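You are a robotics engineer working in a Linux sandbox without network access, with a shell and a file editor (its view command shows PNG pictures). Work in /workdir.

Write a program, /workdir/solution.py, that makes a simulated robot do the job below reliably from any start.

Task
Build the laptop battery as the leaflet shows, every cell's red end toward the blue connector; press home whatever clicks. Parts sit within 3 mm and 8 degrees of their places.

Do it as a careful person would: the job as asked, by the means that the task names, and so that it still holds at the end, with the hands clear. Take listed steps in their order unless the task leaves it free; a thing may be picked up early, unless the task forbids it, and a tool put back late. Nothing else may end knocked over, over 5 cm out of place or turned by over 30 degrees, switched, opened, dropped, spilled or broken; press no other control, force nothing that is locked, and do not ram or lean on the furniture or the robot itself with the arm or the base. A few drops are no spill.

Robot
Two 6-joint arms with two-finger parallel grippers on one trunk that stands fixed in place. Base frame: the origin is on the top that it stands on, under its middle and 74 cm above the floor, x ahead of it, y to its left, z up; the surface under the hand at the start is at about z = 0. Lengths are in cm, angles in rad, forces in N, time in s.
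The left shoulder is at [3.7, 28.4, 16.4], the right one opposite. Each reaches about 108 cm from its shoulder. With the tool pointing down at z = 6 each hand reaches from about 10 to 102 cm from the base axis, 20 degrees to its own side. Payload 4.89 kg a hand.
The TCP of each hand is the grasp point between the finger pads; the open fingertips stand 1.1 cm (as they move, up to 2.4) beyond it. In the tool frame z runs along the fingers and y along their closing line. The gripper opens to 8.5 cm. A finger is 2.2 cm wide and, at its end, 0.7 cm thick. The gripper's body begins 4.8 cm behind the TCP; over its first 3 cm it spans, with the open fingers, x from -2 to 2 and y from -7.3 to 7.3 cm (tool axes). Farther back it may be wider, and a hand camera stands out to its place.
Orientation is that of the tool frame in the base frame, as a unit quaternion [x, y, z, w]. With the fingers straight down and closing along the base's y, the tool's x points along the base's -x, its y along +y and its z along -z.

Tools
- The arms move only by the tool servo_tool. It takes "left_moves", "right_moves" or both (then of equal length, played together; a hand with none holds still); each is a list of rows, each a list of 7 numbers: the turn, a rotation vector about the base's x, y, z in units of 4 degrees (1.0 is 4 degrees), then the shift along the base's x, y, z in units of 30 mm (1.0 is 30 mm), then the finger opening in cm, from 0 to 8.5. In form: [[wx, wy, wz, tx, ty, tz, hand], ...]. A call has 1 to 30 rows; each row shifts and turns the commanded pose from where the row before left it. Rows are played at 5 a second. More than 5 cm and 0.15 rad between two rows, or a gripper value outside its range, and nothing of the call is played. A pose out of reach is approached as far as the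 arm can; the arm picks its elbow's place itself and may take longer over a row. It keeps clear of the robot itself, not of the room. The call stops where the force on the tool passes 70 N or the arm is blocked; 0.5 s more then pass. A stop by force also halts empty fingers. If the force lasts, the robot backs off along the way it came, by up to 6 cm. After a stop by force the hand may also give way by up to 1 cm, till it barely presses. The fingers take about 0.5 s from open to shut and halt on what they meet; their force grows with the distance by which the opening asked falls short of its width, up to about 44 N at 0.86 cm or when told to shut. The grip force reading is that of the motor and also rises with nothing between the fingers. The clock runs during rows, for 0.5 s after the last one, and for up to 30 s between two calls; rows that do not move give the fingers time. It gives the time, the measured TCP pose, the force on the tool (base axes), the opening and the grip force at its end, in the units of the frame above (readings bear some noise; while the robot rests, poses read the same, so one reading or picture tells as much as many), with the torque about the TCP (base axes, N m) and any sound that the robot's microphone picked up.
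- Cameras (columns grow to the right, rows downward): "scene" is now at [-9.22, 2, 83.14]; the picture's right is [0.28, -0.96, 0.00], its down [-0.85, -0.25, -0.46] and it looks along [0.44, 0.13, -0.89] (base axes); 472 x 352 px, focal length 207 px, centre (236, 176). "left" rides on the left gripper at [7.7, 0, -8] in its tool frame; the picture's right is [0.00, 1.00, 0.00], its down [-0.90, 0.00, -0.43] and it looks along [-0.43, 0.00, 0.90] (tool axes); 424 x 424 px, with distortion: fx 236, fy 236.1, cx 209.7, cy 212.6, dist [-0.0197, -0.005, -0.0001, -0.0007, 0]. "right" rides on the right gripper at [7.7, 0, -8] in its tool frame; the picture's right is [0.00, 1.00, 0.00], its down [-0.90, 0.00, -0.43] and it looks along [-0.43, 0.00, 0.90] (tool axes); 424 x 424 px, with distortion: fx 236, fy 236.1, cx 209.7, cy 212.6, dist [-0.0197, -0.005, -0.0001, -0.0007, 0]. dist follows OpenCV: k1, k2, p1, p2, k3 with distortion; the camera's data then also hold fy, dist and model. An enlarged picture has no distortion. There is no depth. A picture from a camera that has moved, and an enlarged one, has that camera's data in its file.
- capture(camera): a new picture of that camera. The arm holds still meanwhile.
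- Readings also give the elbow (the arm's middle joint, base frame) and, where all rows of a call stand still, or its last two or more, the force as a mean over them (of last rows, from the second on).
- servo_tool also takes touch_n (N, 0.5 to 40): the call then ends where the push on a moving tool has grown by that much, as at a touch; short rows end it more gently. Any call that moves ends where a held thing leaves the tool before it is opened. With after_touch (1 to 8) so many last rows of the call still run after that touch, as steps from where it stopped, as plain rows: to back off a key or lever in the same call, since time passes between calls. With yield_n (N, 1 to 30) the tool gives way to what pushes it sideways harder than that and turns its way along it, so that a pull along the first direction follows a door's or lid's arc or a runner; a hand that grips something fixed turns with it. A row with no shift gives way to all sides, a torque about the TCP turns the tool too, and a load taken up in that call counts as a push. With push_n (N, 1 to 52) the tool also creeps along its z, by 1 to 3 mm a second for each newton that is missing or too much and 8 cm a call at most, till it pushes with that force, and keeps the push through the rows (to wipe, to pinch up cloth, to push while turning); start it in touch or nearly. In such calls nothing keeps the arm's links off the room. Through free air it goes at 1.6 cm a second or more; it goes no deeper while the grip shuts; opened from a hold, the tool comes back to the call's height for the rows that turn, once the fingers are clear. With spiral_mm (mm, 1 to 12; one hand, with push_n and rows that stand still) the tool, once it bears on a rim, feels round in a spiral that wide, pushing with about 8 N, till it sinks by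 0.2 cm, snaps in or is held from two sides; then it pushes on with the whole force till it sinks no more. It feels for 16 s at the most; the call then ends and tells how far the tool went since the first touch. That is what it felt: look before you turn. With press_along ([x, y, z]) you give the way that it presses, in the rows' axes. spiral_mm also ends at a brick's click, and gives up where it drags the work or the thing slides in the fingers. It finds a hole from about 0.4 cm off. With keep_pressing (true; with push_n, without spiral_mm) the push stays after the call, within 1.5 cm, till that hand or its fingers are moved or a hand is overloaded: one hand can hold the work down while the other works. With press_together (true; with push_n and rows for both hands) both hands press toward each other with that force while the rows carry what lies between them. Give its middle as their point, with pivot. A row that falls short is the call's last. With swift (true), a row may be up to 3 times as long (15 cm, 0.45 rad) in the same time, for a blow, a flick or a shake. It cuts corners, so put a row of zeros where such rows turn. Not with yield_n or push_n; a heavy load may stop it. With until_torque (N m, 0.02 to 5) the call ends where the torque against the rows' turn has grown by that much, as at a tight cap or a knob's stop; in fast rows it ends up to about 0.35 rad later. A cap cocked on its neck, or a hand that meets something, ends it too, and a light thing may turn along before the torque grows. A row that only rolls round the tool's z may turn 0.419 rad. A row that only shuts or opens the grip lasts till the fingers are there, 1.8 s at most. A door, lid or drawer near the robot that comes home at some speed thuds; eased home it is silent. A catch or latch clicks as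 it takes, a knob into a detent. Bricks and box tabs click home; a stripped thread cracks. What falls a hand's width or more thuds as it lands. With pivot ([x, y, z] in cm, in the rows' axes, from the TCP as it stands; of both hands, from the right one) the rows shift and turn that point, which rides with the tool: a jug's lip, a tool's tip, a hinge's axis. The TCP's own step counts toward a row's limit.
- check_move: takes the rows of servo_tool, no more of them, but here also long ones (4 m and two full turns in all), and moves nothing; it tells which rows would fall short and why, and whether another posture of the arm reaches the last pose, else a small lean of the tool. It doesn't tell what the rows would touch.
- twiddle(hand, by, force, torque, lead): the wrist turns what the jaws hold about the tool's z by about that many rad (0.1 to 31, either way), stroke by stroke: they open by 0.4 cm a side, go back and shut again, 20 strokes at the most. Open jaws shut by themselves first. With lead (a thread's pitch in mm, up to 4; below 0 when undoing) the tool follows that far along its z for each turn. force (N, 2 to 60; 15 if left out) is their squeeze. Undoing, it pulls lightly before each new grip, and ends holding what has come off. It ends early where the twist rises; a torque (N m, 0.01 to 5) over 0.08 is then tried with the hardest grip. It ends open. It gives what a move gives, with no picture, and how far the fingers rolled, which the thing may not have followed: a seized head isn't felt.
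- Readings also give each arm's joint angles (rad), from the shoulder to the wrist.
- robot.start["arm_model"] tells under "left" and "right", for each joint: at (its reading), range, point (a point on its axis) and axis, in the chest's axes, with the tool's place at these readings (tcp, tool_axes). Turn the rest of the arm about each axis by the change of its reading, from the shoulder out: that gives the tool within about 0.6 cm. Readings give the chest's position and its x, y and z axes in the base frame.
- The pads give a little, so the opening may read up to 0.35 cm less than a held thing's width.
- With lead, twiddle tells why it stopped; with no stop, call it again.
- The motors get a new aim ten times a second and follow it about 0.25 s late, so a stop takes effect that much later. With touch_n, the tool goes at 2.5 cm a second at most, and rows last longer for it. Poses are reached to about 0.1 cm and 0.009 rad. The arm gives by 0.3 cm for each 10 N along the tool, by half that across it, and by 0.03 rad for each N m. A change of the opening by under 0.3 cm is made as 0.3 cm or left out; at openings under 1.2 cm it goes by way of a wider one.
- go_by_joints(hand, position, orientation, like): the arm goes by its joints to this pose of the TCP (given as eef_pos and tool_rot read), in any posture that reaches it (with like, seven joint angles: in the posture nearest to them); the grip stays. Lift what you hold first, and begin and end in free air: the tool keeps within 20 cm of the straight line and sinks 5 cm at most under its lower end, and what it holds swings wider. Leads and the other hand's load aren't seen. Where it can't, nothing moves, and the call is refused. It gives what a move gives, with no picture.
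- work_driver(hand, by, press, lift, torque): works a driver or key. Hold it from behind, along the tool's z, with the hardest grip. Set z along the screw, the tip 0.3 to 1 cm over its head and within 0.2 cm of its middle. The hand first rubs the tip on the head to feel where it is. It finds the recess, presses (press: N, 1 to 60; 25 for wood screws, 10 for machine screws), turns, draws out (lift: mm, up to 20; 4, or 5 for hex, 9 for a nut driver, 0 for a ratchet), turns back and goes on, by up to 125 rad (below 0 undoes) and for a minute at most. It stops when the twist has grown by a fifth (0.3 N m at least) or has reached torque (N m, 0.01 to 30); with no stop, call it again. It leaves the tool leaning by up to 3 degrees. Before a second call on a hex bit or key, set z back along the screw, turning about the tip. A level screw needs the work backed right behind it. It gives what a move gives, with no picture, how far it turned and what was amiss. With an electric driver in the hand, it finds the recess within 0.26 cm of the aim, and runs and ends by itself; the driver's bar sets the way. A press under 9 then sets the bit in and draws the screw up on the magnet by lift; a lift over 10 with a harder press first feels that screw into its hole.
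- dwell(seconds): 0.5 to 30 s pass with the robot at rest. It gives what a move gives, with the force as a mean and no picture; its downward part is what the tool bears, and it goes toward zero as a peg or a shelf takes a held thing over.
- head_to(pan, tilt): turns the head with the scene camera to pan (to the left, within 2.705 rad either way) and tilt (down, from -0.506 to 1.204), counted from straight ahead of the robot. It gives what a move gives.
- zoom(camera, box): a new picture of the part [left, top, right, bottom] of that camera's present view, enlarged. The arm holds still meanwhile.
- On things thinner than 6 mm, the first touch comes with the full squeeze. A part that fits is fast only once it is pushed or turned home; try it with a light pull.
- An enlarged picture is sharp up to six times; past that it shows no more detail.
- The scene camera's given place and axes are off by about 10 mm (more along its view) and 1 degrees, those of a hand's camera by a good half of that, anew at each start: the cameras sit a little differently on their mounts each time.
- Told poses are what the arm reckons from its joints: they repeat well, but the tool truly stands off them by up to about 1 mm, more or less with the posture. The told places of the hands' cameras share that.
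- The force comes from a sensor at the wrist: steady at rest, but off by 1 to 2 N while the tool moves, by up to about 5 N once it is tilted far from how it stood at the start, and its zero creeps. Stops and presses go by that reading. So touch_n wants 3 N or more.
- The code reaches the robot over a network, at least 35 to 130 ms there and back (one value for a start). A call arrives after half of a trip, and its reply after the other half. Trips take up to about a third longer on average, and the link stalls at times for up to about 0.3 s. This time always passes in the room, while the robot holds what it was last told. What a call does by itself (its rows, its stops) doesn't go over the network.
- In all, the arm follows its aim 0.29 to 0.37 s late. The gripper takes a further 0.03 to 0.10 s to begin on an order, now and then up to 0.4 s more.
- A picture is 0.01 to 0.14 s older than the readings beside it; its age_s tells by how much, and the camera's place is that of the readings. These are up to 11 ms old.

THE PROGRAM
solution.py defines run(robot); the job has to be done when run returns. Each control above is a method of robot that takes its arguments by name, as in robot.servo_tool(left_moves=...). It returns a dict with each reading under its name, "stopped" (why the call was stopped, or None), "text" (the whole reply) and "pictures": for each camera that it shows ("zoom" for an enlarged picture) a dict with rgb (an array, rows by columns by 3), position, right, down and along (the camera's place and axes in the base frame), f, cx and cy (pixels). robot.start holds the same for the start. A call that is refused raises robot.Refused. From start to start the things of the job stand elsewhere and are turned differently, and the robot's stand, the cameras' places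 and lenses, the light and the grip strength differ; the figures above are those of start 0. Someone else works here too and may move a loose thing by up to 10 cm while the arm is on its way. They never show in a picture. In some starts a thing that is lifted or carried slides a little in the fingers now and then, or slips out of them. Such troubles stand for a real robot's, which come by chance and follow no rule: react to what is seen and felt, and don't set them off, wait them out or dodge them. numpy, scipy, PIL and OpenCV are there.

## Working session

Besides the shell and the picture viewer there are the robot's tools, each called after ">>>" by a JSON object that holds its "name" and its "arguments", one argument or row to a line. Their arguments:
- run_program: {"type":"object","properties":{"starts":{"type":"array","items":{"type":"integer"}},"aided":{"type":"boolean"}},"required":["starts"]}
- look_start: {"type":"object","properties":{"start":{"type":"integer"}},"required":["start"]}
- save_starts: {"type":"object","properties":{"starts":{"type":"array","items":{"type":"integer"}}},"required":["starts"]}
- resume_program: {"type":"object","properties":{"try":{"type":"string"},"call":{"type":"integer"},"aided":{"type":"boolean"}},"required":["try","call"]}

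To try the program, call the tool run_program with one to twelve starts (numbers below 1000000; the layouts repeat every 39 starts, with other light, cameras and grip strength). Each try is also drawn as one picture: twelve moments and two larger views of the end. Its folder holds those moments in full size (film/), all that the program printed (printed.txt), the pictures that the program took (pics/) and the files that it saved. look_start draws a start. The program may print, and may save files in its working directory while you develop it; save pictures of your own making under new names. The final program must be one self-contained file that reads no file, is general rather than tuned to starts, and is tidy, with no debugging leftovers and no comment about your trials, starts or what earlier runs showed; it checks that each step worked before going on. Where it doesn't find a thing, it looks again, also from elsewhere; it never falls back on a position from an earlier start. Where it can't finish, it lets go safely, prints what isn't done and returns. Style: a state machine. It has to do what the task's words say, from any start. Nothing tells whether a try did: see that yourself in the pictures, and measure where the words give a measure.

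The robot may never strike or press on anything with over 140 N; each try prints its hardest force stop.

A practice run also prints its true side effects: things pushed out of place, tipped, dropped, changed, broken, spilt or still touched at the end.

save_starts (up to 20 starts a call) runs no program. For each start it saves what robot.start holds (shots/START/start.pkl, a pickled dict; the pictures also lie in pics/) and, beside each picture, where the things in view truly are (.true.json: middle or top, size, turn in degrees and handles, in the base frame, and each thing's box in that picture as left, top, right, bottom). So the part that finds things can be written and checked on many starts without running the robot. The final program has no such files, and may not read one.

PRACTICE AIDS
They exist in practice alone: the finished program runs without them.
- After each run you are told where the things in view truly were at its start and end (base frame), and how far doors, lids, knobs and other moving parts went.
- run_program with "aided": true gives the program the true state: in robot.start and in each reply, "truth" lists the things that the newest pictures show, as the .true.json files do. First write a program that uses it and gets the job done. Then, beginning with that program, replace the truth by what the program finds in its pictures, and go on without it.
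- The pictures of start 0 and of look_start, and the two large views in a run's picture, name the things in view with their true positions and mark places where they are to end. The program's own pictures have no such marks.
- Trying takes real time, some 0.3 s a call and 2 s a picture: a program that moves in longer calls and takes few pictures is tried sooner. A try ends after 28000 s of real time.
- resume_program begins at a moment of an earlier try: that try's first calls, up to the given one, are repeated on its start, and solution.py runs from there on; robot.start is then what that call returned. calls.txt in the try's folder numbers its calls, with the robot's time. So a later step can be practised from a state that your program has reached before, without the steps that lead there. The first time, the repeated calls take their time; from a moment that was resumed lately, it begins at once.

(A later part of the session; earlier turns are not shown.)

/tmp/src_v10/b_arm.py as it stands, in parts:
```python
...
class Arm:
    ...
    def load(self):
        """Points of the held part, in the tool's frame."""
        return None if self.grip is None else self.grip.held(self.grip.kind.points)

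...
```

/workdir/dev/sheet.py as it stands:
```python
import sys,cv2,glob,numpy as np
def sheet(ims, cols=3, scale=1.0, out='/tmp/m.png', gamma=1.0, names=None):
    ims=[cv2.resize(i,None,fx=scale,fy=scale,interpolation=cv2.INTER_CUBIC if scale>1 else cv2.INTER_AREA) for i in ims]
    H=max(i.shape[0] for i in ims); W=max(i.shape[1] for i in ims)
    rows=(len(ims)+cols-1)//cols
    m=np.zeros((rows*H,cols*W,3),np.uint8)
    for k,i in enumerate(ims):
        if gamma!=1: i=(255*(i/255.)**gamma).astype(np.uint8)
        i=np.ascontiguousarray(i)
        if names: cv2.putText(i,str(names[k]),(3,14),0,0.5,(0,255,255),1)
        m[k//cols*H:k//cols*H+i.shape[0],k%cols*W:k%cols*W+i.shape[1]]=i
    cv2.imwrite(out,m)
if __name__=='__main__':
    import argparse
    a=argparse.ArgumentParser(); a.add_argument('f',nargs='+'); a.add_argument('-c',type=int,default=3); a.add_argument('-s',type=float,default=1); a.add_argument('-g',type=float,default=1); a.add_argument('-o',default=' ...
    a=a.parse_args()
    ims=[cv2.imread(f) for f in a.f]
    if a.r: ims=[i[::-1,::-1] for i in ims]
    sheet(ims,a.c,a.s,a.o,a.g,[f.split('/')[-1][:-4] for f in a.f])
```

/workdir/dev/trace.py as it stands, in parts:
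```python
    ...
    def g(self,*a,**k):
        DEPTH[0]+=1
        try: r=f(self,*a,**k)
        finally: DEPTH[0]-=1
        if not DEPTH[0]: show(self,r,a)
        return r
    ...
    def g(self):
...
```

```bash
cd /workdir && cat dev/trace.py dev/log.py dev/mkresume.py; cat dev/off.py; ls runs | tail -14
```

```text
import traceback, copy, sys, os
STATES='survey calibrate take_stock sound search choose examine miss clear_way nudge shove pick hand_over set_aside insert press check prop_up inspect straighten recover leave'.split()
LIMIT=[3000]; ASM=[None]; CALLS=[0]; T0=time.time()
KEY={'cell':'green battery','upper shell':'upper battery','lower shell':'lower battery'}
def _near(kind,p):
    T=[t for t in TRUTH[0] if KEY.get(kind.name,kind.name) in t['name']]
    return min(T,key=lambda t:np.linalg.norm(np.array(t['centre'])-p)) if T else None
def _truth(kind,p):
    t=_near(kind,p)
    return 'T%s y%d t%d'%(t['centre'],t.get('yaw'),t.get('tilt')) if t else ''
FITS=[]; DEPTH=[0]
_fit=fit
def fit(kind,start,views,spread,frame=np.eye(3),reach=0.5):
    pose,s=_fit(kind,start,views,spread,frame,reach)
    FITS.append(dict(state=TAG[0],kind=kind.name,start=(start.p,start.R),views=[v.index for v in views],spread=spread,frame=frame,reach=reach,pose=(pose.p,pose.R),support=s))
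    if not DEPTH[0]:
        d=frame.T@(pose.p-start.p); w=np.degrees(frame.T@rotvec(pose.R@start.R.T))
        print('   #%d %s v%s sup %.2f %s y%.1f t%.1f d%s w%s %s'%(len(FITS)-1,kind.name[-9:],[v.index for v in views],s,pose.p,bearing(pose.R[:,0]),angle_between(pose.R[:,2],UP),d,w.round(1),_truth(kind,pose.p)))
    return pose,s
def _quiet(cls,name,show):
    f=cls.__dict__[name]
    def g(self,*a,**k):
        DEPTH[0]+=1
        try: r=f(self,*a,**k)
        finally: DEPTH[0]-=1
        if not DEPTH[0]: show(self,r,a)
        return r
    setattr(cls,name,g)
def _showfit(word):
    return lambda s,r,a:print('   %s %s v%s #%d sup %.2f %s y%.1f t%.1f R2%s %s'%(word,s.name[-9:],[v.index for v in a[1]],len(FITS)-1,r[1],r[0].p,bearing(r[0].R[:,0]),angle_between(r[0].R[:,2],UP),r[0].R[2],_truth(s,r[0].p)))
_quiet(Kind,'recognise',_showfit('recognise'))
_quiet(StandingPlate,'measure',_showfit('standing'))
_quiet(Bench,'take_in',lambda s,r,a:print('   take_in v%d'%a[0].index,{k.name[-5:]:s.wanted(k) for k in LOOSE_KINDS if s.wanted(k)}))
_feel=Arm.feel
def feel(self,goal,*a,**k):
    r=_feel(self,goal,*a,**k); asm=ASM[0]
    gap=' in shell %s'%(asm.bench.shell@asm.place.seat).local(self.part_pose.p) if TAG[0]=='insert' and self.grip else ''
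    if r or TAG[0]!='pick': print('   feel',a,'touch' if r else 'free','left',self.pose.p-goal.p,'F',self.force,'w',self.width,gap)
    return r
Arm.feel=feel
_mv=Arm.move
def mv(self,*stops,**k):
    try: return _mv(self,*stops,**k)
    except Trouble as t:
        if 'fell short' in str(t): print('   SHORT goal',stops[-1].p,stops[-1].R[:,2],'pose',self.pose.p,'deg %.1f'%self.pose.degrees_from(stops[-1]),'elbow %.1f roll %d'%(self.elbow_room(self.pose),self.roll(self.pose)),'F',self.force)
        raise
Arm.move=mv
_push=Arm.push
def push(self,*a):
    z=self.pose.p[2]; n=self.snaps; _push(self,*a); print('   push snaps',self.snaps-n,'F',self.force,'dz %.2f'%(self.pose.p[2]-z))
Arm.push=push
_read=Arm.read
def read(self,reply):
    _read(self,reply); NOW[0]=reply.get('t',0)
    for l in reply['text'].split('\n'):
        if not l.startswith(('t:','left','right','chest','head','stops so far')) and 'as much as was asked' not in l: print('   !!',l[:200],'t=%.1f'%NOW[0],self.pose.p)
Arm.read=read
_mount=solve_mount
def solve_mount(arm,sightings,shell):
    r=_mount(arm,sightings,shell); print('   mount',arm.name,[len(c) for _,c in sightings],'rms %.3f'%r[1],r[0].p,'y%.2f'%bearing(r[0].R[:,0])); return r
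_ms=measure_shell
def measure_shell(views,shell):
    r=_ms(views,shell); T=[t for t in TRUTH[0] if 'lower battery' in t['name']]
    FITS.append(dict(state=TAG[0],kind='lower shell',start=(shell.p,shell.R),views=[v.index for v in views],pose=(r.p,r.R) if r else None))
    print('   shell v%d'%views[0].index,'%s y%.2f d%s'%(r.p,bearing(r.R[:,0]),shell.local(r.p)[:2]) if r else None,T[0]['centre'] if T else ''); return r
_plan=Crew.plan_grip
def plan_grip(self,*a):
    t=time.time(); g=_plan(self,*a)
    print('   plan',self.arm.name,'%s cost %.1f open %.2f roll %d z%s%s'%(g.purpose,g.cost,g.opening,self.arm.roll(g.tool),g.tool.R[:,2],' grounded'*bool(g.grounded)) if g else None,'%.1fs'%(time.time()-t)); return g
Crew.plan_grip=plan_grip
_hold=Crew.check_hold
def check_hold(self,*a):
    arm=self.arm; before=arm.part_pose; r=_hold(self,*a); t=_near(self.part.kind,before.p)
    if t: print('   HOLD %s truth-expected (tool axes) %s tilt %d; taken %s'%(self.part.kind.name[-9:],(np.array(t['centre'])-before.p)@arm.pose.R,t['tilt'],(arm.part_pose.p-before.p)@arm.pose.R))
    return r
Crew.check_hold=check_hold
_take=Crew.take
def take(self,grip):
    try: _take(self,grip)
    finally: print('   take w %.2f (%.2f)'%(self.arm.width,grip.width),'F',self.arm.force)
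Crew.take=take
LAST={}
def verdict(asm):
    sh=[t for t in TRUTH[0] if 'lower battery' in t['name']]
    if not sh: return
    S=flat_pose(np.array(sh[0]['centre'])*(1,1,0)+(0,0,1),sh[0]['yaw'])
    for i,pl in enumerate(asm.bench.places):
        t=_near(pl.kind,S(pl.seat.p))
        if t and np.linalg.norm(S.local(t['centre'])-pl.seat.p)<1.5:
            LAST[i]=(S.local(t['centre'])-pl.seat.p,wrap(t['yaw']-sh[0]['yaw'],360 if pl.kind.twins==(0,) else 180),t['tilt'])
_snap2=Arm.snap
def snap2(self,*a,**k):
    v=_snap2(self,*a,**k)
    if ASM[0].bench: verdict(ASM[0])
    return v
Arm.snap=snap2
def _state(name):
    f=getattr(Assembly,name)
    def g(self):
        TAG[0]=name
        if time.time()-T0>LIMIT[0]: raise KeyboardInterrupt
        if name not in('choose',): print('[%s] t=%.0f call=%d %s'%(name,NOW[0],CALLS[0],('%s %s'%(self.place.kind.name,self.place.seat.p[:2])) if self.place and name in('examine','search') else ''),flush=True)
        if name=='choose': checkpoint(self)
        try: r=f(self)
        except (Trouble,self.left.robot.Refused): raise
        except Exception:
            print('EXC '+traceback.format_exc()[-900:].replace('\n','\n   ')); raise
        if name=='take_stock':
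            print('   leaflet',self.bench.leaflet.p,self.bench.leaflet_width,'clutter',[c.pose.p for c in self.bench.clutter],'offset',self.right.offset)
            print('   '+'; '.join('%s %s %d'%(p.kind.name[-5:],p.pose.p.round(1),bearing(p.pose.R[:,0])) for p in self.bench.parts))
        if name=='press': print('   heights',np.array(self.heights),'snapped',self.snapped)
        return after(self,name,r)
    setattr(Assembly,name,g)
for n in STATES: _state(n)
def checkpoint(asm): pass
def after(asm,name,r): return r
START=int(os.getcwd().split('start')[-1]) if 'start' in os.getcwd() else -1
class Counted:
    def __init__(s,r): s._r=r
    def __getattr__(s,k):
        f=getattr(s._r,k)
        if k in('start','Refused'): return f
        def g(*a,**kw): CALLS[0]+=1; return f(*a,**kw)
        return g
def run(robot):
    out=open('trace.txt','w'); real=sys.stdout
    class Tee:
        def write(s,x): out.write(x); out.flush()
        def flush(s): pass
    sys.stdout=Tee()
    try:
        asm=ASM[0]=Assembly(Counted(robot)); asm.run()
    except BaseException: print(traceback.format_exc())
    bad=[]
    for i,(d,y,t) in sorted(LAST.items()):
        k=asm.bench.places[i].kind; print('   FINAL',i,k.name,d,y,t)
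        if np.linalg.norm(d)>0.25 or abs(y)>6 or (t>6 and k is not CELL): bad.append('%d:%s%s y%d t%d'%(i,k.name[-5:],d.round(1),y,t))
    sys.stdout=real; out.close()
    save(fits=FITS)
    L=open('trace.txt').read().split('\n')
    notes=[l[:70] for l in L if l and not l.startswith(('[','   '))]
    print('real %.0f s | %d seen, off: %s | %d notes:'%(time.time()-T0,len(LAST),bad,len(notes)),' | '.join(notes[-4:]))
_upr=Slab.uprightness
def uprightness(self,end,view):
    r=_upr(self,end,view); print('   upright v%d %.1f scale %d top way'%(view.index,r,view.scale(end.p)),end.R[:,1],'end',end.p); FITS.append(dict(state='upright',kind=self.name,views=[view.index],end=(end.p,end.R),merit=r)); return r
Slab.uprightness=uprightness
_cs=Crew.clear_spots
def clear_spots(self,grip):
    r=_cs(self,grip); print('   spots',len(r),'failures',self.part.failures); return r
Crew.clear_spots=clear_spots
_lr=Crew.low_route
def low_route(self,arm,goal,*a,**k):
    r=_lr(self,arm,goal,*a,**k)
    if r is None: print('   no low route to',goal.p,'clear start %.2f goal %.2f'%tuple(arm.clearance(p,arm.grip.width,self.solids(arm),arm.load) for p in (arm.aim,goal)))
    return r
Crew.low_route=low_route
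_ti=Bench.take_in
def take_in(self,view,*a):
    n=list(self.parts); r=_ti(self,view,*a)
    if TAG[0] not in('take_stock',):
        for p in self.parts:
            if p not in n: print('   NEW v%d'%view.index,p.kind.name,p.pose.p,_truth(p.kind,p.pose.p))
    return r
Bench.take_in=take_in
_trim=Arm.trim
def trim(self,c): print('   trim',self.name,c); _trim(self,c)
Arm.trim=trim
_follow=Bench.follow
def follow(self,b):
    old=self.board; _follow(self,b)
    if b is None: print('   board not seen')
    elif self.board is not old: print('board moved',old.p,b.p,bearing(b.R[:,0]))
Bench.follow=follow
_play=Arm.play
def play(self,poses,**k):
    r=_play(self,poses,**k)
    if TAG[0]=='press' and self.force[2]>25: print('      pushing F',self.force,'pose',self.pose.p,'aim',self.aim.p)
    return r
Arm.play=play
_quiet(Kind,'astray',lambda s,r,a:r and print('   ASTRAY',s.name,a[0].local(r.p),_truth(s,r.p)))


# ======== dev logging
import pickle, time
np.set_printoptions(precision=2, suppress=True, linewidth=220)
LOG = []; TAG = ['']; TRUTH = [[]]; NOW = [0]
_snap = Arm.snap
def snap(self, target=None, field=None):
    robot = self.robot; orig = robot.zoom; got = {}
    class P:
        def __getattr__(s, k): return getattr(robot, k)
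        def zoom(s, **kw): got['r'] = orig(**kw); return got['r']
    self.robot = P()
    try: v = _snap(self, target, field)
    finally: self.robot = robot
    r = got['r']; TRUTH[0] = r.get('truth', []); pic = dict(r['pictures']['zoom'])
    v.index = len(LOG)
    LOG.append(dict(tag=TAG[0], arm=self.name, pic=pic, tool=(self.pose.p, self.pose.R), width=self.width, truth=TRUTH[0], target=target, bias=self.bias, offset=self.offset,
                    mount=(self.mount.p, self.mount.R), white=self.white))
    return v
Arm.snap = snap
def save(**kw): pickle.dump(dict(log=LOG, **kw), open('log.pkl', 'wb'))
"""writes /tmp/x_resume.py, which takes up the given tries at a place; args: run:filled:call ..."""
exec(open('/workdir/dev/off.py').read())
import re,json
out={}
for arg in sys.argv[1:]:
    run,filled,call=arg.split(':'); filled,call=int(filled),int(call)
    D=pickle.load(open(f'/workdir/runs/{run}/log.pkl','rb')); L=open(f'/workdir/runs/{run}/trace.txt').read()
    upto=L[:L.index('call=%d '%call)]
    nums=lambda s:[float(x) for x in s.split()]
    arms={}
    for n in('left','right'):
        l=[l for l in D['log'] if l['arm']==n][-1]
        trim=re.findall(r'trim %s \[(.*?)\]'%n,L)
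        arms[n]=dict(mount=[l['mount'][0].tolist(),l['mount'][1].tolist()],white=l['white'].tolist(),offset=l['offset'].tolist(),felt=nums(trim[0]) if trim else [0,0,0])
    shells=re.findall(r'shell v\d+ \[(.*?)\] y(\S+)',upto)
    board=re.findall(r'mount left .*?\] rms \S+ \[(.*?)\] y(\S+)',L)[0]
    parts=[(t['name'],t['centre'],t['yaw']) for l in D['log'] if l['tag']=='take_stock' for t in l['truth'] if 'upper battery' in t['name']][:1]
    out[int(run.split('start')[1])]=dict(arms=arms,filled=filled,shell=(nums(shells[-1][0]),float(shells[-1][1])),board=(nums(board[0]),float(board[1])),leaflet=nums(re.findall(r'leaflet \[(.*?)\]',L)[0]),parts=parts)
model=pickle.load(open(sorted(glob.glob('/workdir/shots/*/start.pkl'))[0],'rb'))['arm_model']
open('/tmp/x_resume.py','w').write('''
RESUME=%r
def resumed(self):
    S=RESUME[START]
    b=self.bench=Bench(flat_pose(*S['board']),self.bases); b.shell=flat_pose(*S['shell'])
    b.leaflet,b.leaflet_width=leaflet_pose(vec(*S['leaflet']),-90),46
    for p in b.places[:S['filled']]: p.filled=True
    for p in b.places[:S['filled']+1]: p.upright=[]
    b.parts=[Part(COVER,flat_pose(c,y)) for n,c,y in S['parts']]
    for arm in self.arms:
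        A=S['arms'][arm.name]; arm.mount=Pose(*A['mount']); arm.white=np.array(A['white'],np.float32); arm.offset=np.array(A['offset']); arm.felt=np.array(A['felt']); arm.calibrated=True
        arm.snap(); arm.opening=min(8.5,arm.width); arm.station='post' if arm.pose.p[2]>40 and arm.pose.p[2]<45 else 'overhead' if arm.pose.p[2]>55 else None
    return 'choose'
Assembly.survey=resumed
_run=run
def run(robot):
    class R:
        def __getattr__(s,k): return getattr(robot,k)
    r=R(); st=dict(robot.dwell(seconds=0.5)); st['arm_model']={n:{'point':[[6.0,42.0*s,0.0]]} for n,s in(('left',1),('right',-1))}
    st['pictures']={n:robot.capture(camera=n)['pictures'][n] for n in('left','right')}; r.start=st
    _run(r)
'''%out)
print(out.keys(), model['left']['point'][0])
"""offline helpers: load logs as Views"""
import sys,pickle,glob
sys.path.insert(0,'/workdir/dev')
from sheet import sheet
for f in sorted(glob.glob('/workdir/src/*.py')): exec(compile(open(f).read(),f,'exec'))
np.set_printoptions(precision=2,suppress=True,linewidth=220)
class FakeArm:
    def __init__(s,name): s.name=name; s.mount=Pose((0,0,0)); s.white=None; s.offset=np.zeros(3)
class Lazy:
    def __init__(s,D,arms): s.D,s.arms,s.c=D,arms,{}
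    def __len__(s): return len(s.D['log'])
    def __getitem__(s,i):
        if isinstance(i,slice): return [s[j] for j in range(*i.indices(len(s)))]
        if i not in s.c:
            if len(s.c)>60: s.c.pop(next(iter(s.c)))
            l=s.D['log'][i]; a=s.arms[l['arm']]; a.pose=Pose(*l['tool']); a.width=l['width']; a.white=l['white']; a.offset=l.get('offset',np.zeros(3))
            v=View(l['pic'],a); v.tool=a.pose; v.tag=l['tag']; v.truth=l['truth']; v.target=l['target']; v.raw=l['pic']['rgb']; v.index=i; s.c[i]=v
        return s.c[i]
    def tagged(s,tag,arm=None): return [i for i,l in enumerate(s.D['log']) if l['tag']==tag and arm in(None,l['arm'])]
def load(run):
    D=pickle.load(open(f'/workdir/runs/{run}/log.pkl','rb')); arms={n:FakeArm(n) for n in('left','right')}
    for l in D['log']: arms[l['arm']].mount=Pose(*l['mount'])
    return D,arms,Lazy(D,arms)
def draw(v,kind=None,pose=None,img=None,col=(0,255,255)):
    if img is None: img=np.ascontiguousarray(v.raw[:,:,::-1])
    if kind is not None:
        for pts,t,s in kind.outlines(v,pose):
            h=cv2.convexHull((v.project(pose(pts))*16).astype(np.int32)); cv2.polylines(img,[h],True,col,1,cv2.LINE_AA,4)
    return img
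def show(ims,cols=4,scale=0.8,names=None,gamma=1): sheet([i[::-1,::-1] for i in ims],cols,scale,names=names,gamma=gamma)
054_start211
054_start212
055_start213
055_start214
055_start215
055_start216
055_start217
055_start218
055_start219
055_start220
055_start221
055_start222
055_start234
055_start235
```

```bash
cd /workdir && grep -n "protection board" runs/055_start221/trace.txt | head -20; sed -n '/protection board/,$p' runs/055_start221/trace.txt | cut -c1-220 | head -230
```

```text
309:[examine] t=924 call=702 protection board [-0.89  2.37]
451:   FINAL 12 protection board [-0.01 -0.06  0.05] 0.0 9
[examine] t=924 call=702 protection board [-0.89  2.37]
   recognise ion board v[140, 141] #493 sup 0.79 [21.82  5.49  2.02] y90.1 t0.0 R2[0. 0. 1.] T[21.8, 5.5, 2.0] y-90 t0
   take_in v140 {'clamp': -2}
   plan right fit cost 0.0 open 1.30 roll 34 z[-0.  0. -1.] 1.0s
[pick] t=927 call=709 
   #494 ion board v[142] sup 0.83 [21.78  5.46  2.02] y89.9 t0.0 d[-0.05 -0.03  0.  ] w[ 0.  -0.  -0.2] T[21.8, 5.5, 2.0] y-90 t0
   take w 0.31 (0.30) F [ 0.6 -1.7  0.3]
[insert] t=940 call=716 
   #508 ion board v[143] sup 0.44 [32.16  6.41  4.67] y89.9 t0.5 d[-0.    0.   -0.01] w[ 0.1 -0.3 -0.1] T[32.2, 6.4, 4.6] y-90 t2
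   #509 ion board v[143] sup 0.46 [32.17  6.4   4.66] y90.1 t0.7 d[ 0. -0.  0.] w[ 0.1 -0.5 -0.3] T[32.2, 6.4, 4.6] y-90 t2
   HOLD ion board truth-expected (tool axes) [-0.01 -0.03  0.06] tilt 2; taken [-0.02  0.   -0.01]
   feel (5,) free left [-0.06 -0.02  0.02] F [ 0.3 -0.8  0.1] w 0.31  in shell [ 0.02 -0.05  1.32]
   feel (4,) touch left [-0.01  0.07  0.22] F [ 0.1 -0.7  0.7] w 0.31  in shell [-0.08 -0.01 -0.04]
[press] t=959 call=730 
   feel (5,) touch left [ 0.02 -0.01  0.66] F [ 0.5 -0.5  1.5] w 0.0 
   feel (5,) touch left [-0.03 -0.02  0.65] F [ 0.3 -1.   1.4] w 0.0 
   heights [-0.04 -0.05] snapped False
[check] t=972 call=738 
   shell v144 [29.72  5.53  1.07] y-90.06 d[-0.02 -0.11] [29.7, 5.5, 2.2]
   #524 ion board v[146] sup 0.87 [32.15  6.47  2.22] y90.1 t0.7 d[ 0.06 -0.07  0.  ] w[ 0.7 -0.   0.2] T[32.1, 6.5, 2.2] y-90 t0
[examine] t=981 call=748 cell clamp [-5.78 -0.25]
   recognise ell clamp v[147, 148] #527 sup 0.15 [25.91  4.5   2.07] y-180.0 t0.0 R2[0. 0. 1.] T[31.5, -12.5, 2.0] y-82 t0
[miss] t=984 call=754 
The cell clamp is not where it was expected.
[examine] t=984 call=754 cell clamp [-5.78 -0.25]
   recognise ell clamp v[149, 150] #540 sup 0.98 [ 31.47 -12.5    2.07] y-82.0 t0.0 R2[ 0. -0.  1.] T[31.5, -12.5, 2.0] y-82 t0
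   take_in v149 {'clamp': -1}
   plan right fit cost 0.0 open 2.70 roll -21 z[-0. -0. -1.] 1.1s
[pick] t=988 call=761 
   #541 ell clamp v[151] sup 0.95 [ 31.48 -12.49   2.07] y-81.8 t0.0 d[ 0.01  0.01 -0.  ] w[-0.   0.   0.1] T[31.5, -12.5, 2.0] y-82 t0
   take w 1.60 (1.60) F [ 0.3 -0.9  0.5]
[insert] t=999 call=768 
   #543 ell clamp v[152] sup 0.66 [29.42 11.3   5.14] y-89.9 t0.5 d[-0.02  0.02 -0.01] w[-0.   0.7  0.1] T[29.4, 11.3, 5.1] y-90 t1
   #544 ell clamp v[152] sup 0.69 [29.4  11.3   5.14] y-89.9 t2.7 d[-0.    0.02 -0.  ] w[-0.   2.9  0.1] T[29.4, 11.3, 5.1] y-90 t1
   HOLD ell clamp truth-expected (tool axes) [0.02 0.03 0.07] tilt 1; taken [0.01 0.01 0.03]
   feel (5,) free left [-0.1  -0.04  0.01] F [-0.4 -0.7  0.6] w 1.6  in shell [ 0.04 -0.09  0.81]
   feel (8,) touch left [0.02 0.   0.48] F [-0.2 -1.   2.2] w 1.6  in shell [0.   0.03 0.06]
[press] t=1016 call=779 
   feel (5,) touch left [-0.    0.01  0.74] F [ 0.  -1.   1.4] w 0.0 
      pushing F [-0.9 -0.8 28. ] pose [29.48 11.34  5.86] aim [29.43 11.19  4.66]
   !! heard: snap t=1026.5 [29.48 11.32  5.75]
      pushing F [-2.5 -2.7 31.9] pose [29.48 11.32  5.75] aim [29.41 11.17  4.41]
   push snaps 1 F [-0.2 -0.5  0.8] dz -0.01
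   feel (5,) touch left [ 0.02 -0.02  0.64] F [ 0.1 -0.7  1.2] w 0.0 
   heights [-0.06] snapped True
[check] t=1034 call=792 
[examine] t=1034 call=792 cell clamp [ 1.08 -0.25]
   shell v153 [29.76  5.56  1.07] y-90.13 d[-0.03  0.04] [29.8, 5.6, 2.2]
   recognise ell clamp v[155, 156] #559 sup 0.92 [ 31.49 -17.69   2.05] y-100.0 t0.0 R2[-0.  0.  1.] T[31.5, -17.7, 2.0] y-100 t0
   take_in v155 {'clamp': -1}
   plan right fit cost 0.0 open 2.70 roll -31 z[ 0. -0. -1.] 1.0s
[pick] t=1042 call=805 
   #560 ell clamp v[157] sup 0.95 [ 31.52 -17.68   2.05] y-100.0 t0.0 d[ 0.03  0.   -0.  ] w[0. 0. 0.] T[31.5, -17.7, 2.0] y-100 t0
   take w 1.60 (1.60) F [-0.3 -0.5  0.9]
[insert] t=1052 call=812 
   #562 ell clamp v[158] sup 0.76 [29.45  4.46  5.16] y-90.5 t1.0 d[0.01 0.02 0.01] w[0.  0.8 0. ] T[29.4, 4.5, 5.1] y-90 t1
   #563 ell clamp v[158] sup 0.77 [29.46  4.46  5.14] y-90.5 t1.4 d[-0.    0.02  0.03] w[0.  1.2 0. ] T[29.4, 4.5, 5.1] y-90 t1
   HOLD ell clamp truth-expected (tool axes) [0.06 0.04 0.06] tilt 1; taken [ 0.   -0.02 -0.02]
   feel (5,) free left [-0.05 -0.13  0.01] F [-0.1 -0.9  0. ] w 1.6  in shell [ 0.12 -0.06  0.81]
   feel (8,) touch left [0.02 0.02 0.54] F [ 0.4 -1.1  1.6] w 1.6  in shell [-0.03  0.01  0.12]
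[press] t=1072 call=826 
   feel (5,) touch left [-0.08  0.06  0.8 ] F [-0.1 -0.8  1.6] w 0.0 
      pushing F [-0.2 -1.1 29.6] pose [29.49  4.51  5.88] aim [29.31  4.39  4.73]
   !! heard: snap t=1082.0 [29.43  4.48  5.81]
      pushing F [-1.3 -2.8 33. ] pose [29.43  4.48  5.81] aim [29.3   4.36  4.48]
   push snaps 1 F [-0.1 -1.1  0.9] dz -0.06
   feel (5,) touch left [ 0.03 -0.04  0.69] F [ 0.1 -0.6  1.5] w 0.0 
   heights [-0.01] snapped True
[check] t=1090 call=839 
[examine] t=1090 call=839 cell clamp [ 7.95 -0.25]
   shell v159 [29.76  5.58  1.07] y-90.13 d[-0.02  0.  ] [29.8, 5.6, 2.2]
   recognise ell clamp v[161, 162] #568 sup 0.29 [ 47.15 -14.47   1.27] y-177.1 t0.0 R2[0. 0. 1.] T[31.5, -22.9, 2.0] y-86 t0
[miss] t=1099 call=851 
The cell clamp is not where it was expected.
[examine] t=1099 call=851 cell clamp [ 7.95 -0.25]
   recognise ell clamp v[163, 164] #581 sup 0.98 [ 31.46 -22.89   2.07] y94.1 t0.0 R2[0. 0. 1.] T[31.5, -22.9, 2.0] y-86 t0
   take_in v163 {}
   plan right fit cost 0.0 open 2.70 roll -7 z[-0.  0. -1.] 1.0s
[pick] t=1103 call=858 
   #582 ell clamp v[165] sup 0.94 [ 31.49 -22.88   2.07] y94.1 t0.0 d[ 0.03  0.01 -0.  ] w[-0.   0.   0.1] T[31.5, -22.9, 2.0] y-86 t0
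   take w 1.60 (1.60) F [ 0.2 -0.1  1.2]
[insert] t=1115 call=865 
   #584 ell clamp v[166] sup 0.80 [29.48 -2.41  5.18] y89.7 t0.9 d[-0.01  0.03 -0.  ] w[0.  0.7 0.1] T[29.5, -2.4, 5.1] y-90 t1
   #585 ell clamp v[166] sup 0.80 [29.47 -2.41  5.19] y89.7 t1.4 d[-0.    0.03 -0.01] w[-0.   1.1  0.1] T[29.5, -2.4, 5.1] y-90 t1
   HOLD ell clamp truth-expected (tool axes) [-0.02  0.03  0.09] tilt 1; taken [ 0.01 -0.01  0.01]
   feel (5,) free left [-0.03 -0.02  0.02] F [ 0.4 -0.7  1.4] w 1.6  in shell [ 0.02 -0.04  0.82]
   feel (8,) touch left [ 0.02 -0.02  0.53] F [ 0.5 -1.1  2.3] w 1.6  in shell [0.02 0.01 0.11]
[press] t=1130 call=875 
   feel (5,) touch left [-0.01  0.05  0.77] F [ 0.5 -0.3  1.5] w 0.0 
   !! heard: snap t=1139.5 [29.5  -2.37  5.79]
      pushing F [-1.6 -2.6 29.7] pose [29.5  -2.37  5.79] aim [29.43 -2.43  4.69]
   push snaps 1 F [ 0.  -0.5  1.3] dz -0.04
   feel (5,) touch left [ 0.04 -0.07  0.65] F [ 0.5 -0.2  1.7] w 0.0 
   heights [-0.05] snapped True
[check] t=1147 call=887 
[inspect] t=1147 call=887 
   shell v167 [29.78  5.58  1.07] y-90.09 d[0.   0.02] [29.8, 5.6, 2.2]
   standing act plate v[169] #596 sup 0.82 [29.51 16.7   2.14] y-90.5 t2.4 R2[0.04 0.   1.  ] T[29.5, 16.7, 2.1] y-90 t0
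[inspect] t=1153 call=896 
   standing act plate v[170] #605 sup 0.84 [29.51  9.98  2.15] y-89.5 t1.5 R2[-0.03 -0.    1.  ] T[29.5, 9.9, 2.1] y-90 t0
[inspect] t=1155 call=899 
   standing act plate v[171] #614 sup 0.76 [29.51  2.97  2.16] y-90.4 t3.8 R2[ 0.07 -0.    1.  ] T[29.5, 3.0, 2.1] y-90 t0
[inspect] t=1156 call=902 
   standing act plate v[172] #623 sup 0.84 [29.51 -3.88  2.17] y-89.9 t2.0 R2[ 0.03 -0.    1.  ] T[29.5, -3.9, 2.1] y-90 t0
[examine] t=1158 call=905 upper shell [0. 0.]
   recognise per shell v[173, 174] #653 sup 0.79 [39.47  5.49  1.91] y-90.0 t0.0 R2[0. 0. 1.] 
   take_in v173 {}
   plan right fit cost 0.0 open 7.00 roll 48 z[ 0. -0. -1.] 1.2s
[pick] t=1163 call=912 
   #654 per shell v[175] sup 0.85 [39.51  5.49  1.91] y-90.0 t0.0 d[ 0.04 -0.   -0.  ] w[-0. -0.  0.] 
   take w 5.62 (5.60) F [ 0.5 -0.3  1.1]
[insert] t=1177 call=919 
   #680 per shell v[176] sup 0.89 [29.7   5.54  5.96] y-90.0 t0.2 d[ 0.01 -0.01  0.05] w[-0.   0.2  0.1] T[29.7, 5.5, 5.9] y-90 t0
   #681 per shell v[176] sup 0.91 [29.7   5.56  5.92] y-90.0 t0.3 d[-0.01 -0.01  0.09] w[-0.   0.2  0.1] T[29.7, 5.5, 5.9] y-90 t0
   HOLD per shell truth-expected (tool axes) [0.03 0.02 0.09] tilt 0; taken [-0.02  0.03 -0.02]
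   feel (5,) free left [-0.07  0.02 -0.07] F [ 0.9 -0.1  0.3] w 5.62  in shell [-0.02 -0.06  1.93]
   feel (8,) touch left [0.05 0.08 1.42] F [0.7 0.  2.5] w 5.62  in shell [-0.09  0.05  1.  ]
   feel (8,) touch left [0.04 0.05 0.6 ] F [ 0.6 -1.8  2. ] w 5.62  in shell [-0.05 -0.03  0.18]
[press] t=1202 call=937 
   feel (5,) touch left [-0.05  0.01  0.75] F [ 0.4 -0.5  2.2] w 0.0 
   !! heard: snap t=1212.3 [29.77  5.55  6.02]
      pushing F [-2.4 -4.4 28.7] pose [29.77  5.55  6.02] aim [29.64  5.48  4.94]
   push snaps 1 F [ 0.4 -0.5  1.4] dz -0.05
   feel (5,) touch left [-0.01 -0.    0.65] F [ 0.6 -0.3  1.4] w 0.0 
   feel (5,) touch left [-0.02 -0.01  0.61] F [ 0.8 -0.3  2.2] w 0.0 
   feel (5,) touch left [0.09 0.03 0.65] F [ 0.7 -0.7  1.7] w 0.0 
   heights [-0.05 -0.09 -0.05] snapped True
[check] t=1233 call=957 
[leave] t=1233 call=957 
The battery is built.
   FINAL 0 contact plate [ 0.08 -0.05  0.  ] 0.0 0
   FINAL 1 contact plate [ 0.01 -0.05  0.  ] 0.0 0
   FINAL 2 contact plate [ 0.05 -0.05  0.  ] 0.0 0
   FINAL 3 contact plate [ 0.1  -0.05  0.  ] 0.0 0
   FINAL 4 cell [ 0.04 -0.05  0.  ] 0.0 0
   FINAL 5 cell [-0.02 -0.05  0.  ] 0.0 0
   FINAL 6 cell [0.03 0.05 0.  ] 0.0 112
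   FINAL 7 cell [ 0.04 -0.05  0.  ] 0.0 68
   FINAL 8 cell [-0.02 -0.05  0.  ] 0.0 45
   FINAL 9 cell [ 0.03 -0.05  0.  ] -1.0 68
   FINAL 10 thermal fuse [ 0.02 -0.01  0.  ] 0.0 0
   FINAL 11 connector [ 0.02 -0.04  0.  ] 0.0 0
   FINAL 12 protection board [-0.01 -0.06  0.05] 0.0 9
   FINAL 13 cell clamp [ 0.07 -0.05 -0.03] 0.0 0
   FINAL 14 cell clamp [ 0.01 -0.05 -0.03] 0.0 0
   FINAL 15 cell clamp [ 0.05 -0.05 -0.03] 0.0 0
```

```bash
cd /workdir && cat src/d_shell.py | head -40; cat > /tmp/pcbtilt.py <<'EOF'
import pickle,glob,sys,itertools
import numpy as np
for run in sorted(glob.glob('/workdir/runs/05[045]_*'))+sorted(glob.glob('/workdir/runs/049_*')):
    try: D=pickle.load(open(run+'/log.pkl','rb'))
    except Exception as e: print(run,e); continue
    seq=[]
    for i,l in enumerate(D['log']):
        sh=[t for t in l['truth'] if 'lower battery' in t['name']]
        p=[t for t in l['truth'] if 'protection' in t['name']]
        if sh and p:
            d=np.array(p[0]['centre'])-np.array(sh[0]['centre'])
            if abs(d[0]-2.365)<0.5 and abs(d[1]-0.89)<0.6 and abs(d[2])<0.3:
                seq.append((i,l['tag'],p[0]['tilt'],round(d[0],1)))
    print(run[-12:],' '.join('%d:%s[t%d v%.1f]x%d'%(g[0][0],g[0][1][:5],g[0][2],g[0][3],len(g)) for g in [list(g) for k,g in itertools.groupby(seq,key=lambda s:s[2])]))
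EOF
python3 /tmp/pcbtilt.py
```

```text
# ---------------------------------------------------------------- the lower shell
# Its frame: the origin is under its middle, on the board; x runs toward the connector, y toward the
# protection board's channel, z up.

SHELL_SIZE = vec(24.18, 5.6, 1.0)
FLOOR = WALL = 0.2
MIDDLE_RIB = -0.25
ROWS = (0.85, -1.35)
SLOTS = (-11.175, -4.315, 2.545, 9.405)
BAYS = (-7.745, -0.885, 5.975)
PEGS = (-5.775, 1.085, 7.945)
CROSSES = np.array([(bay + 2.64, row, FLOOR) for bay in BAYS for row in ROWS])
ROUND_ENDS = np.array([(end * u, row, 0.5) for end in (-1, 1) for u in (9.5, 10.5, 11.5, 13.3, 14.1, 15) for row in ROWS])
BOARD_SIZE, BOARD_MIDDLE = vec(68, 27, 1.0), vec(0, 0.5, -0.5)


def find_crosses(view, z, guess=None):
    """The shell's rough pose from the red plus signs on its floor and its dark ends, and the pixel of each whole sign."""
    marks = np.array([middle for middle, area, _ in view.blobs(view.tint("red") > 0.3, z) if 0.06 < area < 0.7])
    lightness = np.minimum(view.value / np.percentile(view.value, 85), 1) - 0.5
    best, spots, most = None, None, 3.5
    for a, b, cross in product(marks, marks, CROSSES[:4]):
        scale = np.linalg.norm(b - a) / (BAYS[1] - BAYS[0])
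        if abs(scale - 1) > 0.2:
            continue
        rotation = turn(UP, bearing(b - a))
        pattern = a + scale * (CROSSES - cross) @ rotation.T
        pose = Pose(pattern.mean(axis=0) - rotation @ CROSSES.mean(axis=0), rotation)
        hits = np.sum(np.linalg.norm(pattern[:, None] - marks, axis=2).min(axis=1) < 0.4)
        ends = view.project(a + scale * (ROUND_ENDS - cross) @ rotation.T)
        beyond = np.sign(np.abs(ROUND_ENDS[:, 0]) - SHELL_SIZE[0] / 2)
        merit = hits + np.mean(view.sample(lightness, ends) * view.inside(ends) * beyond)
        likely = hits > 4 if guess is None else pose.cm_from(guess) < 3.3 and pose.degrees_from(guess) < 15
        if likely and merit > most:
            best, spots, most = pose, pattern, merit
    if best is None:
        return None, {}
    redness = np.maximum(view.rgb[..., 0] - view.rgb[..., 1] - 0.04, 0)
050_start176 139:check[t0 v2.4]x28
050_start179 140:check[t0 v2.4]x15
050_start180 161:check[t0 v2.3]x27
050_start181 143:check[t0 v2.4]x26
050_start182 161:check[t0 v2.4]x15
050_start183 147:check[t6 v2.5]x3 150:check[t0 v2.4]x18
050_start195 134:check[t8 v2.5]x3 137:check[t0 v2.4]x26
050_start196 140:check[t10 v2.5]x3 143:check[t0 v2.4]x18
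050_start197 164:check[t10 v2.5]x3 167:check[t0 v2.3]x14
050_start198 147:check[t0 v2.4]x16
050_start199 155:check[t8 v2.5]x3 158:check[t0 v2.3]x28
050_start200 148:check[t0 v2.3]x14
054_start201 145:check[t0 v2.4]x16
054_start202 131:check[t0 v2.4]x14
054_start203 137:check[t0 v2.4]x26
054_start204 150:check[t8 v2.5]x3 153:check[t0 v2.4]x30
054_start205 140:check[t0 v2.4]x14
054_start206 139:check[t7 v2.2]x3 142:check[t0 v2.4]x14
054_start207 140:check[t0 v2.3]x14
054_start208 142:check[t0 v2.4]x26
054_start209 136:check[t0 v2.3]x14
054_start210 133:check[t7 v2.4]x3 136:check[t0 v2.3]x15
054_start211 138:check[t8 v2.5]x3 141:check[t0 v2.3]x14
054_start212 159:check[t0 v2.4]x16
055_start213 165:check[t0 v2.4]x14
055_start214 142:check[t0 v2.3]x15
055_start215 137:check[t10 v2.5]x3 140:check[t0 v2.4]x14
055_start216 148:check[t10 v2.5]x3 151:check[t0 v2.4]x28
055_start217 195:check[t0 v2.4]x14
055_start218 145:check[t0 v2.4]x16
055_start219 142:check[t0 v2.3]x13 166:exami[t10 v2.3]x10
055_start220 145:check[t0 v2.4]x15
055_start221 144:check[t0 v2.4]x15 159:exami[t10 v2.3]x8 167:inspe[t9 v2.3]x7
055_start222 142:check[t0 v2.4]x14
055_start234 135:check[t0 v2.5]x16
055_start235 148:check[t0 v2.4]x15
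049_start167 146:check[t0 v2.4]x14
049_start168 150:check[t0 v2.4]x26
049_start169 139:check[t0 v2.4]x14
049_start170 136:check[t0 v2.4]x16
049_start171 134:check[t0 v2.3]x14
049_start172 141:check[t10 v2.5]x3 144:check[t0 v2.4]x14
049_start173 149:check[t0 v2.3]x28
049_start174 140:check[t0 v2.4]x14
049_start175 131:check[t10 v2.5]x3 134:check[t0 v2.3]x26
049_start176 
049_start177 143:check[t8 v2.4]x3 146:check[t0 v2.3]x15
049_start178 178:check[t0 v2.3]x15
```

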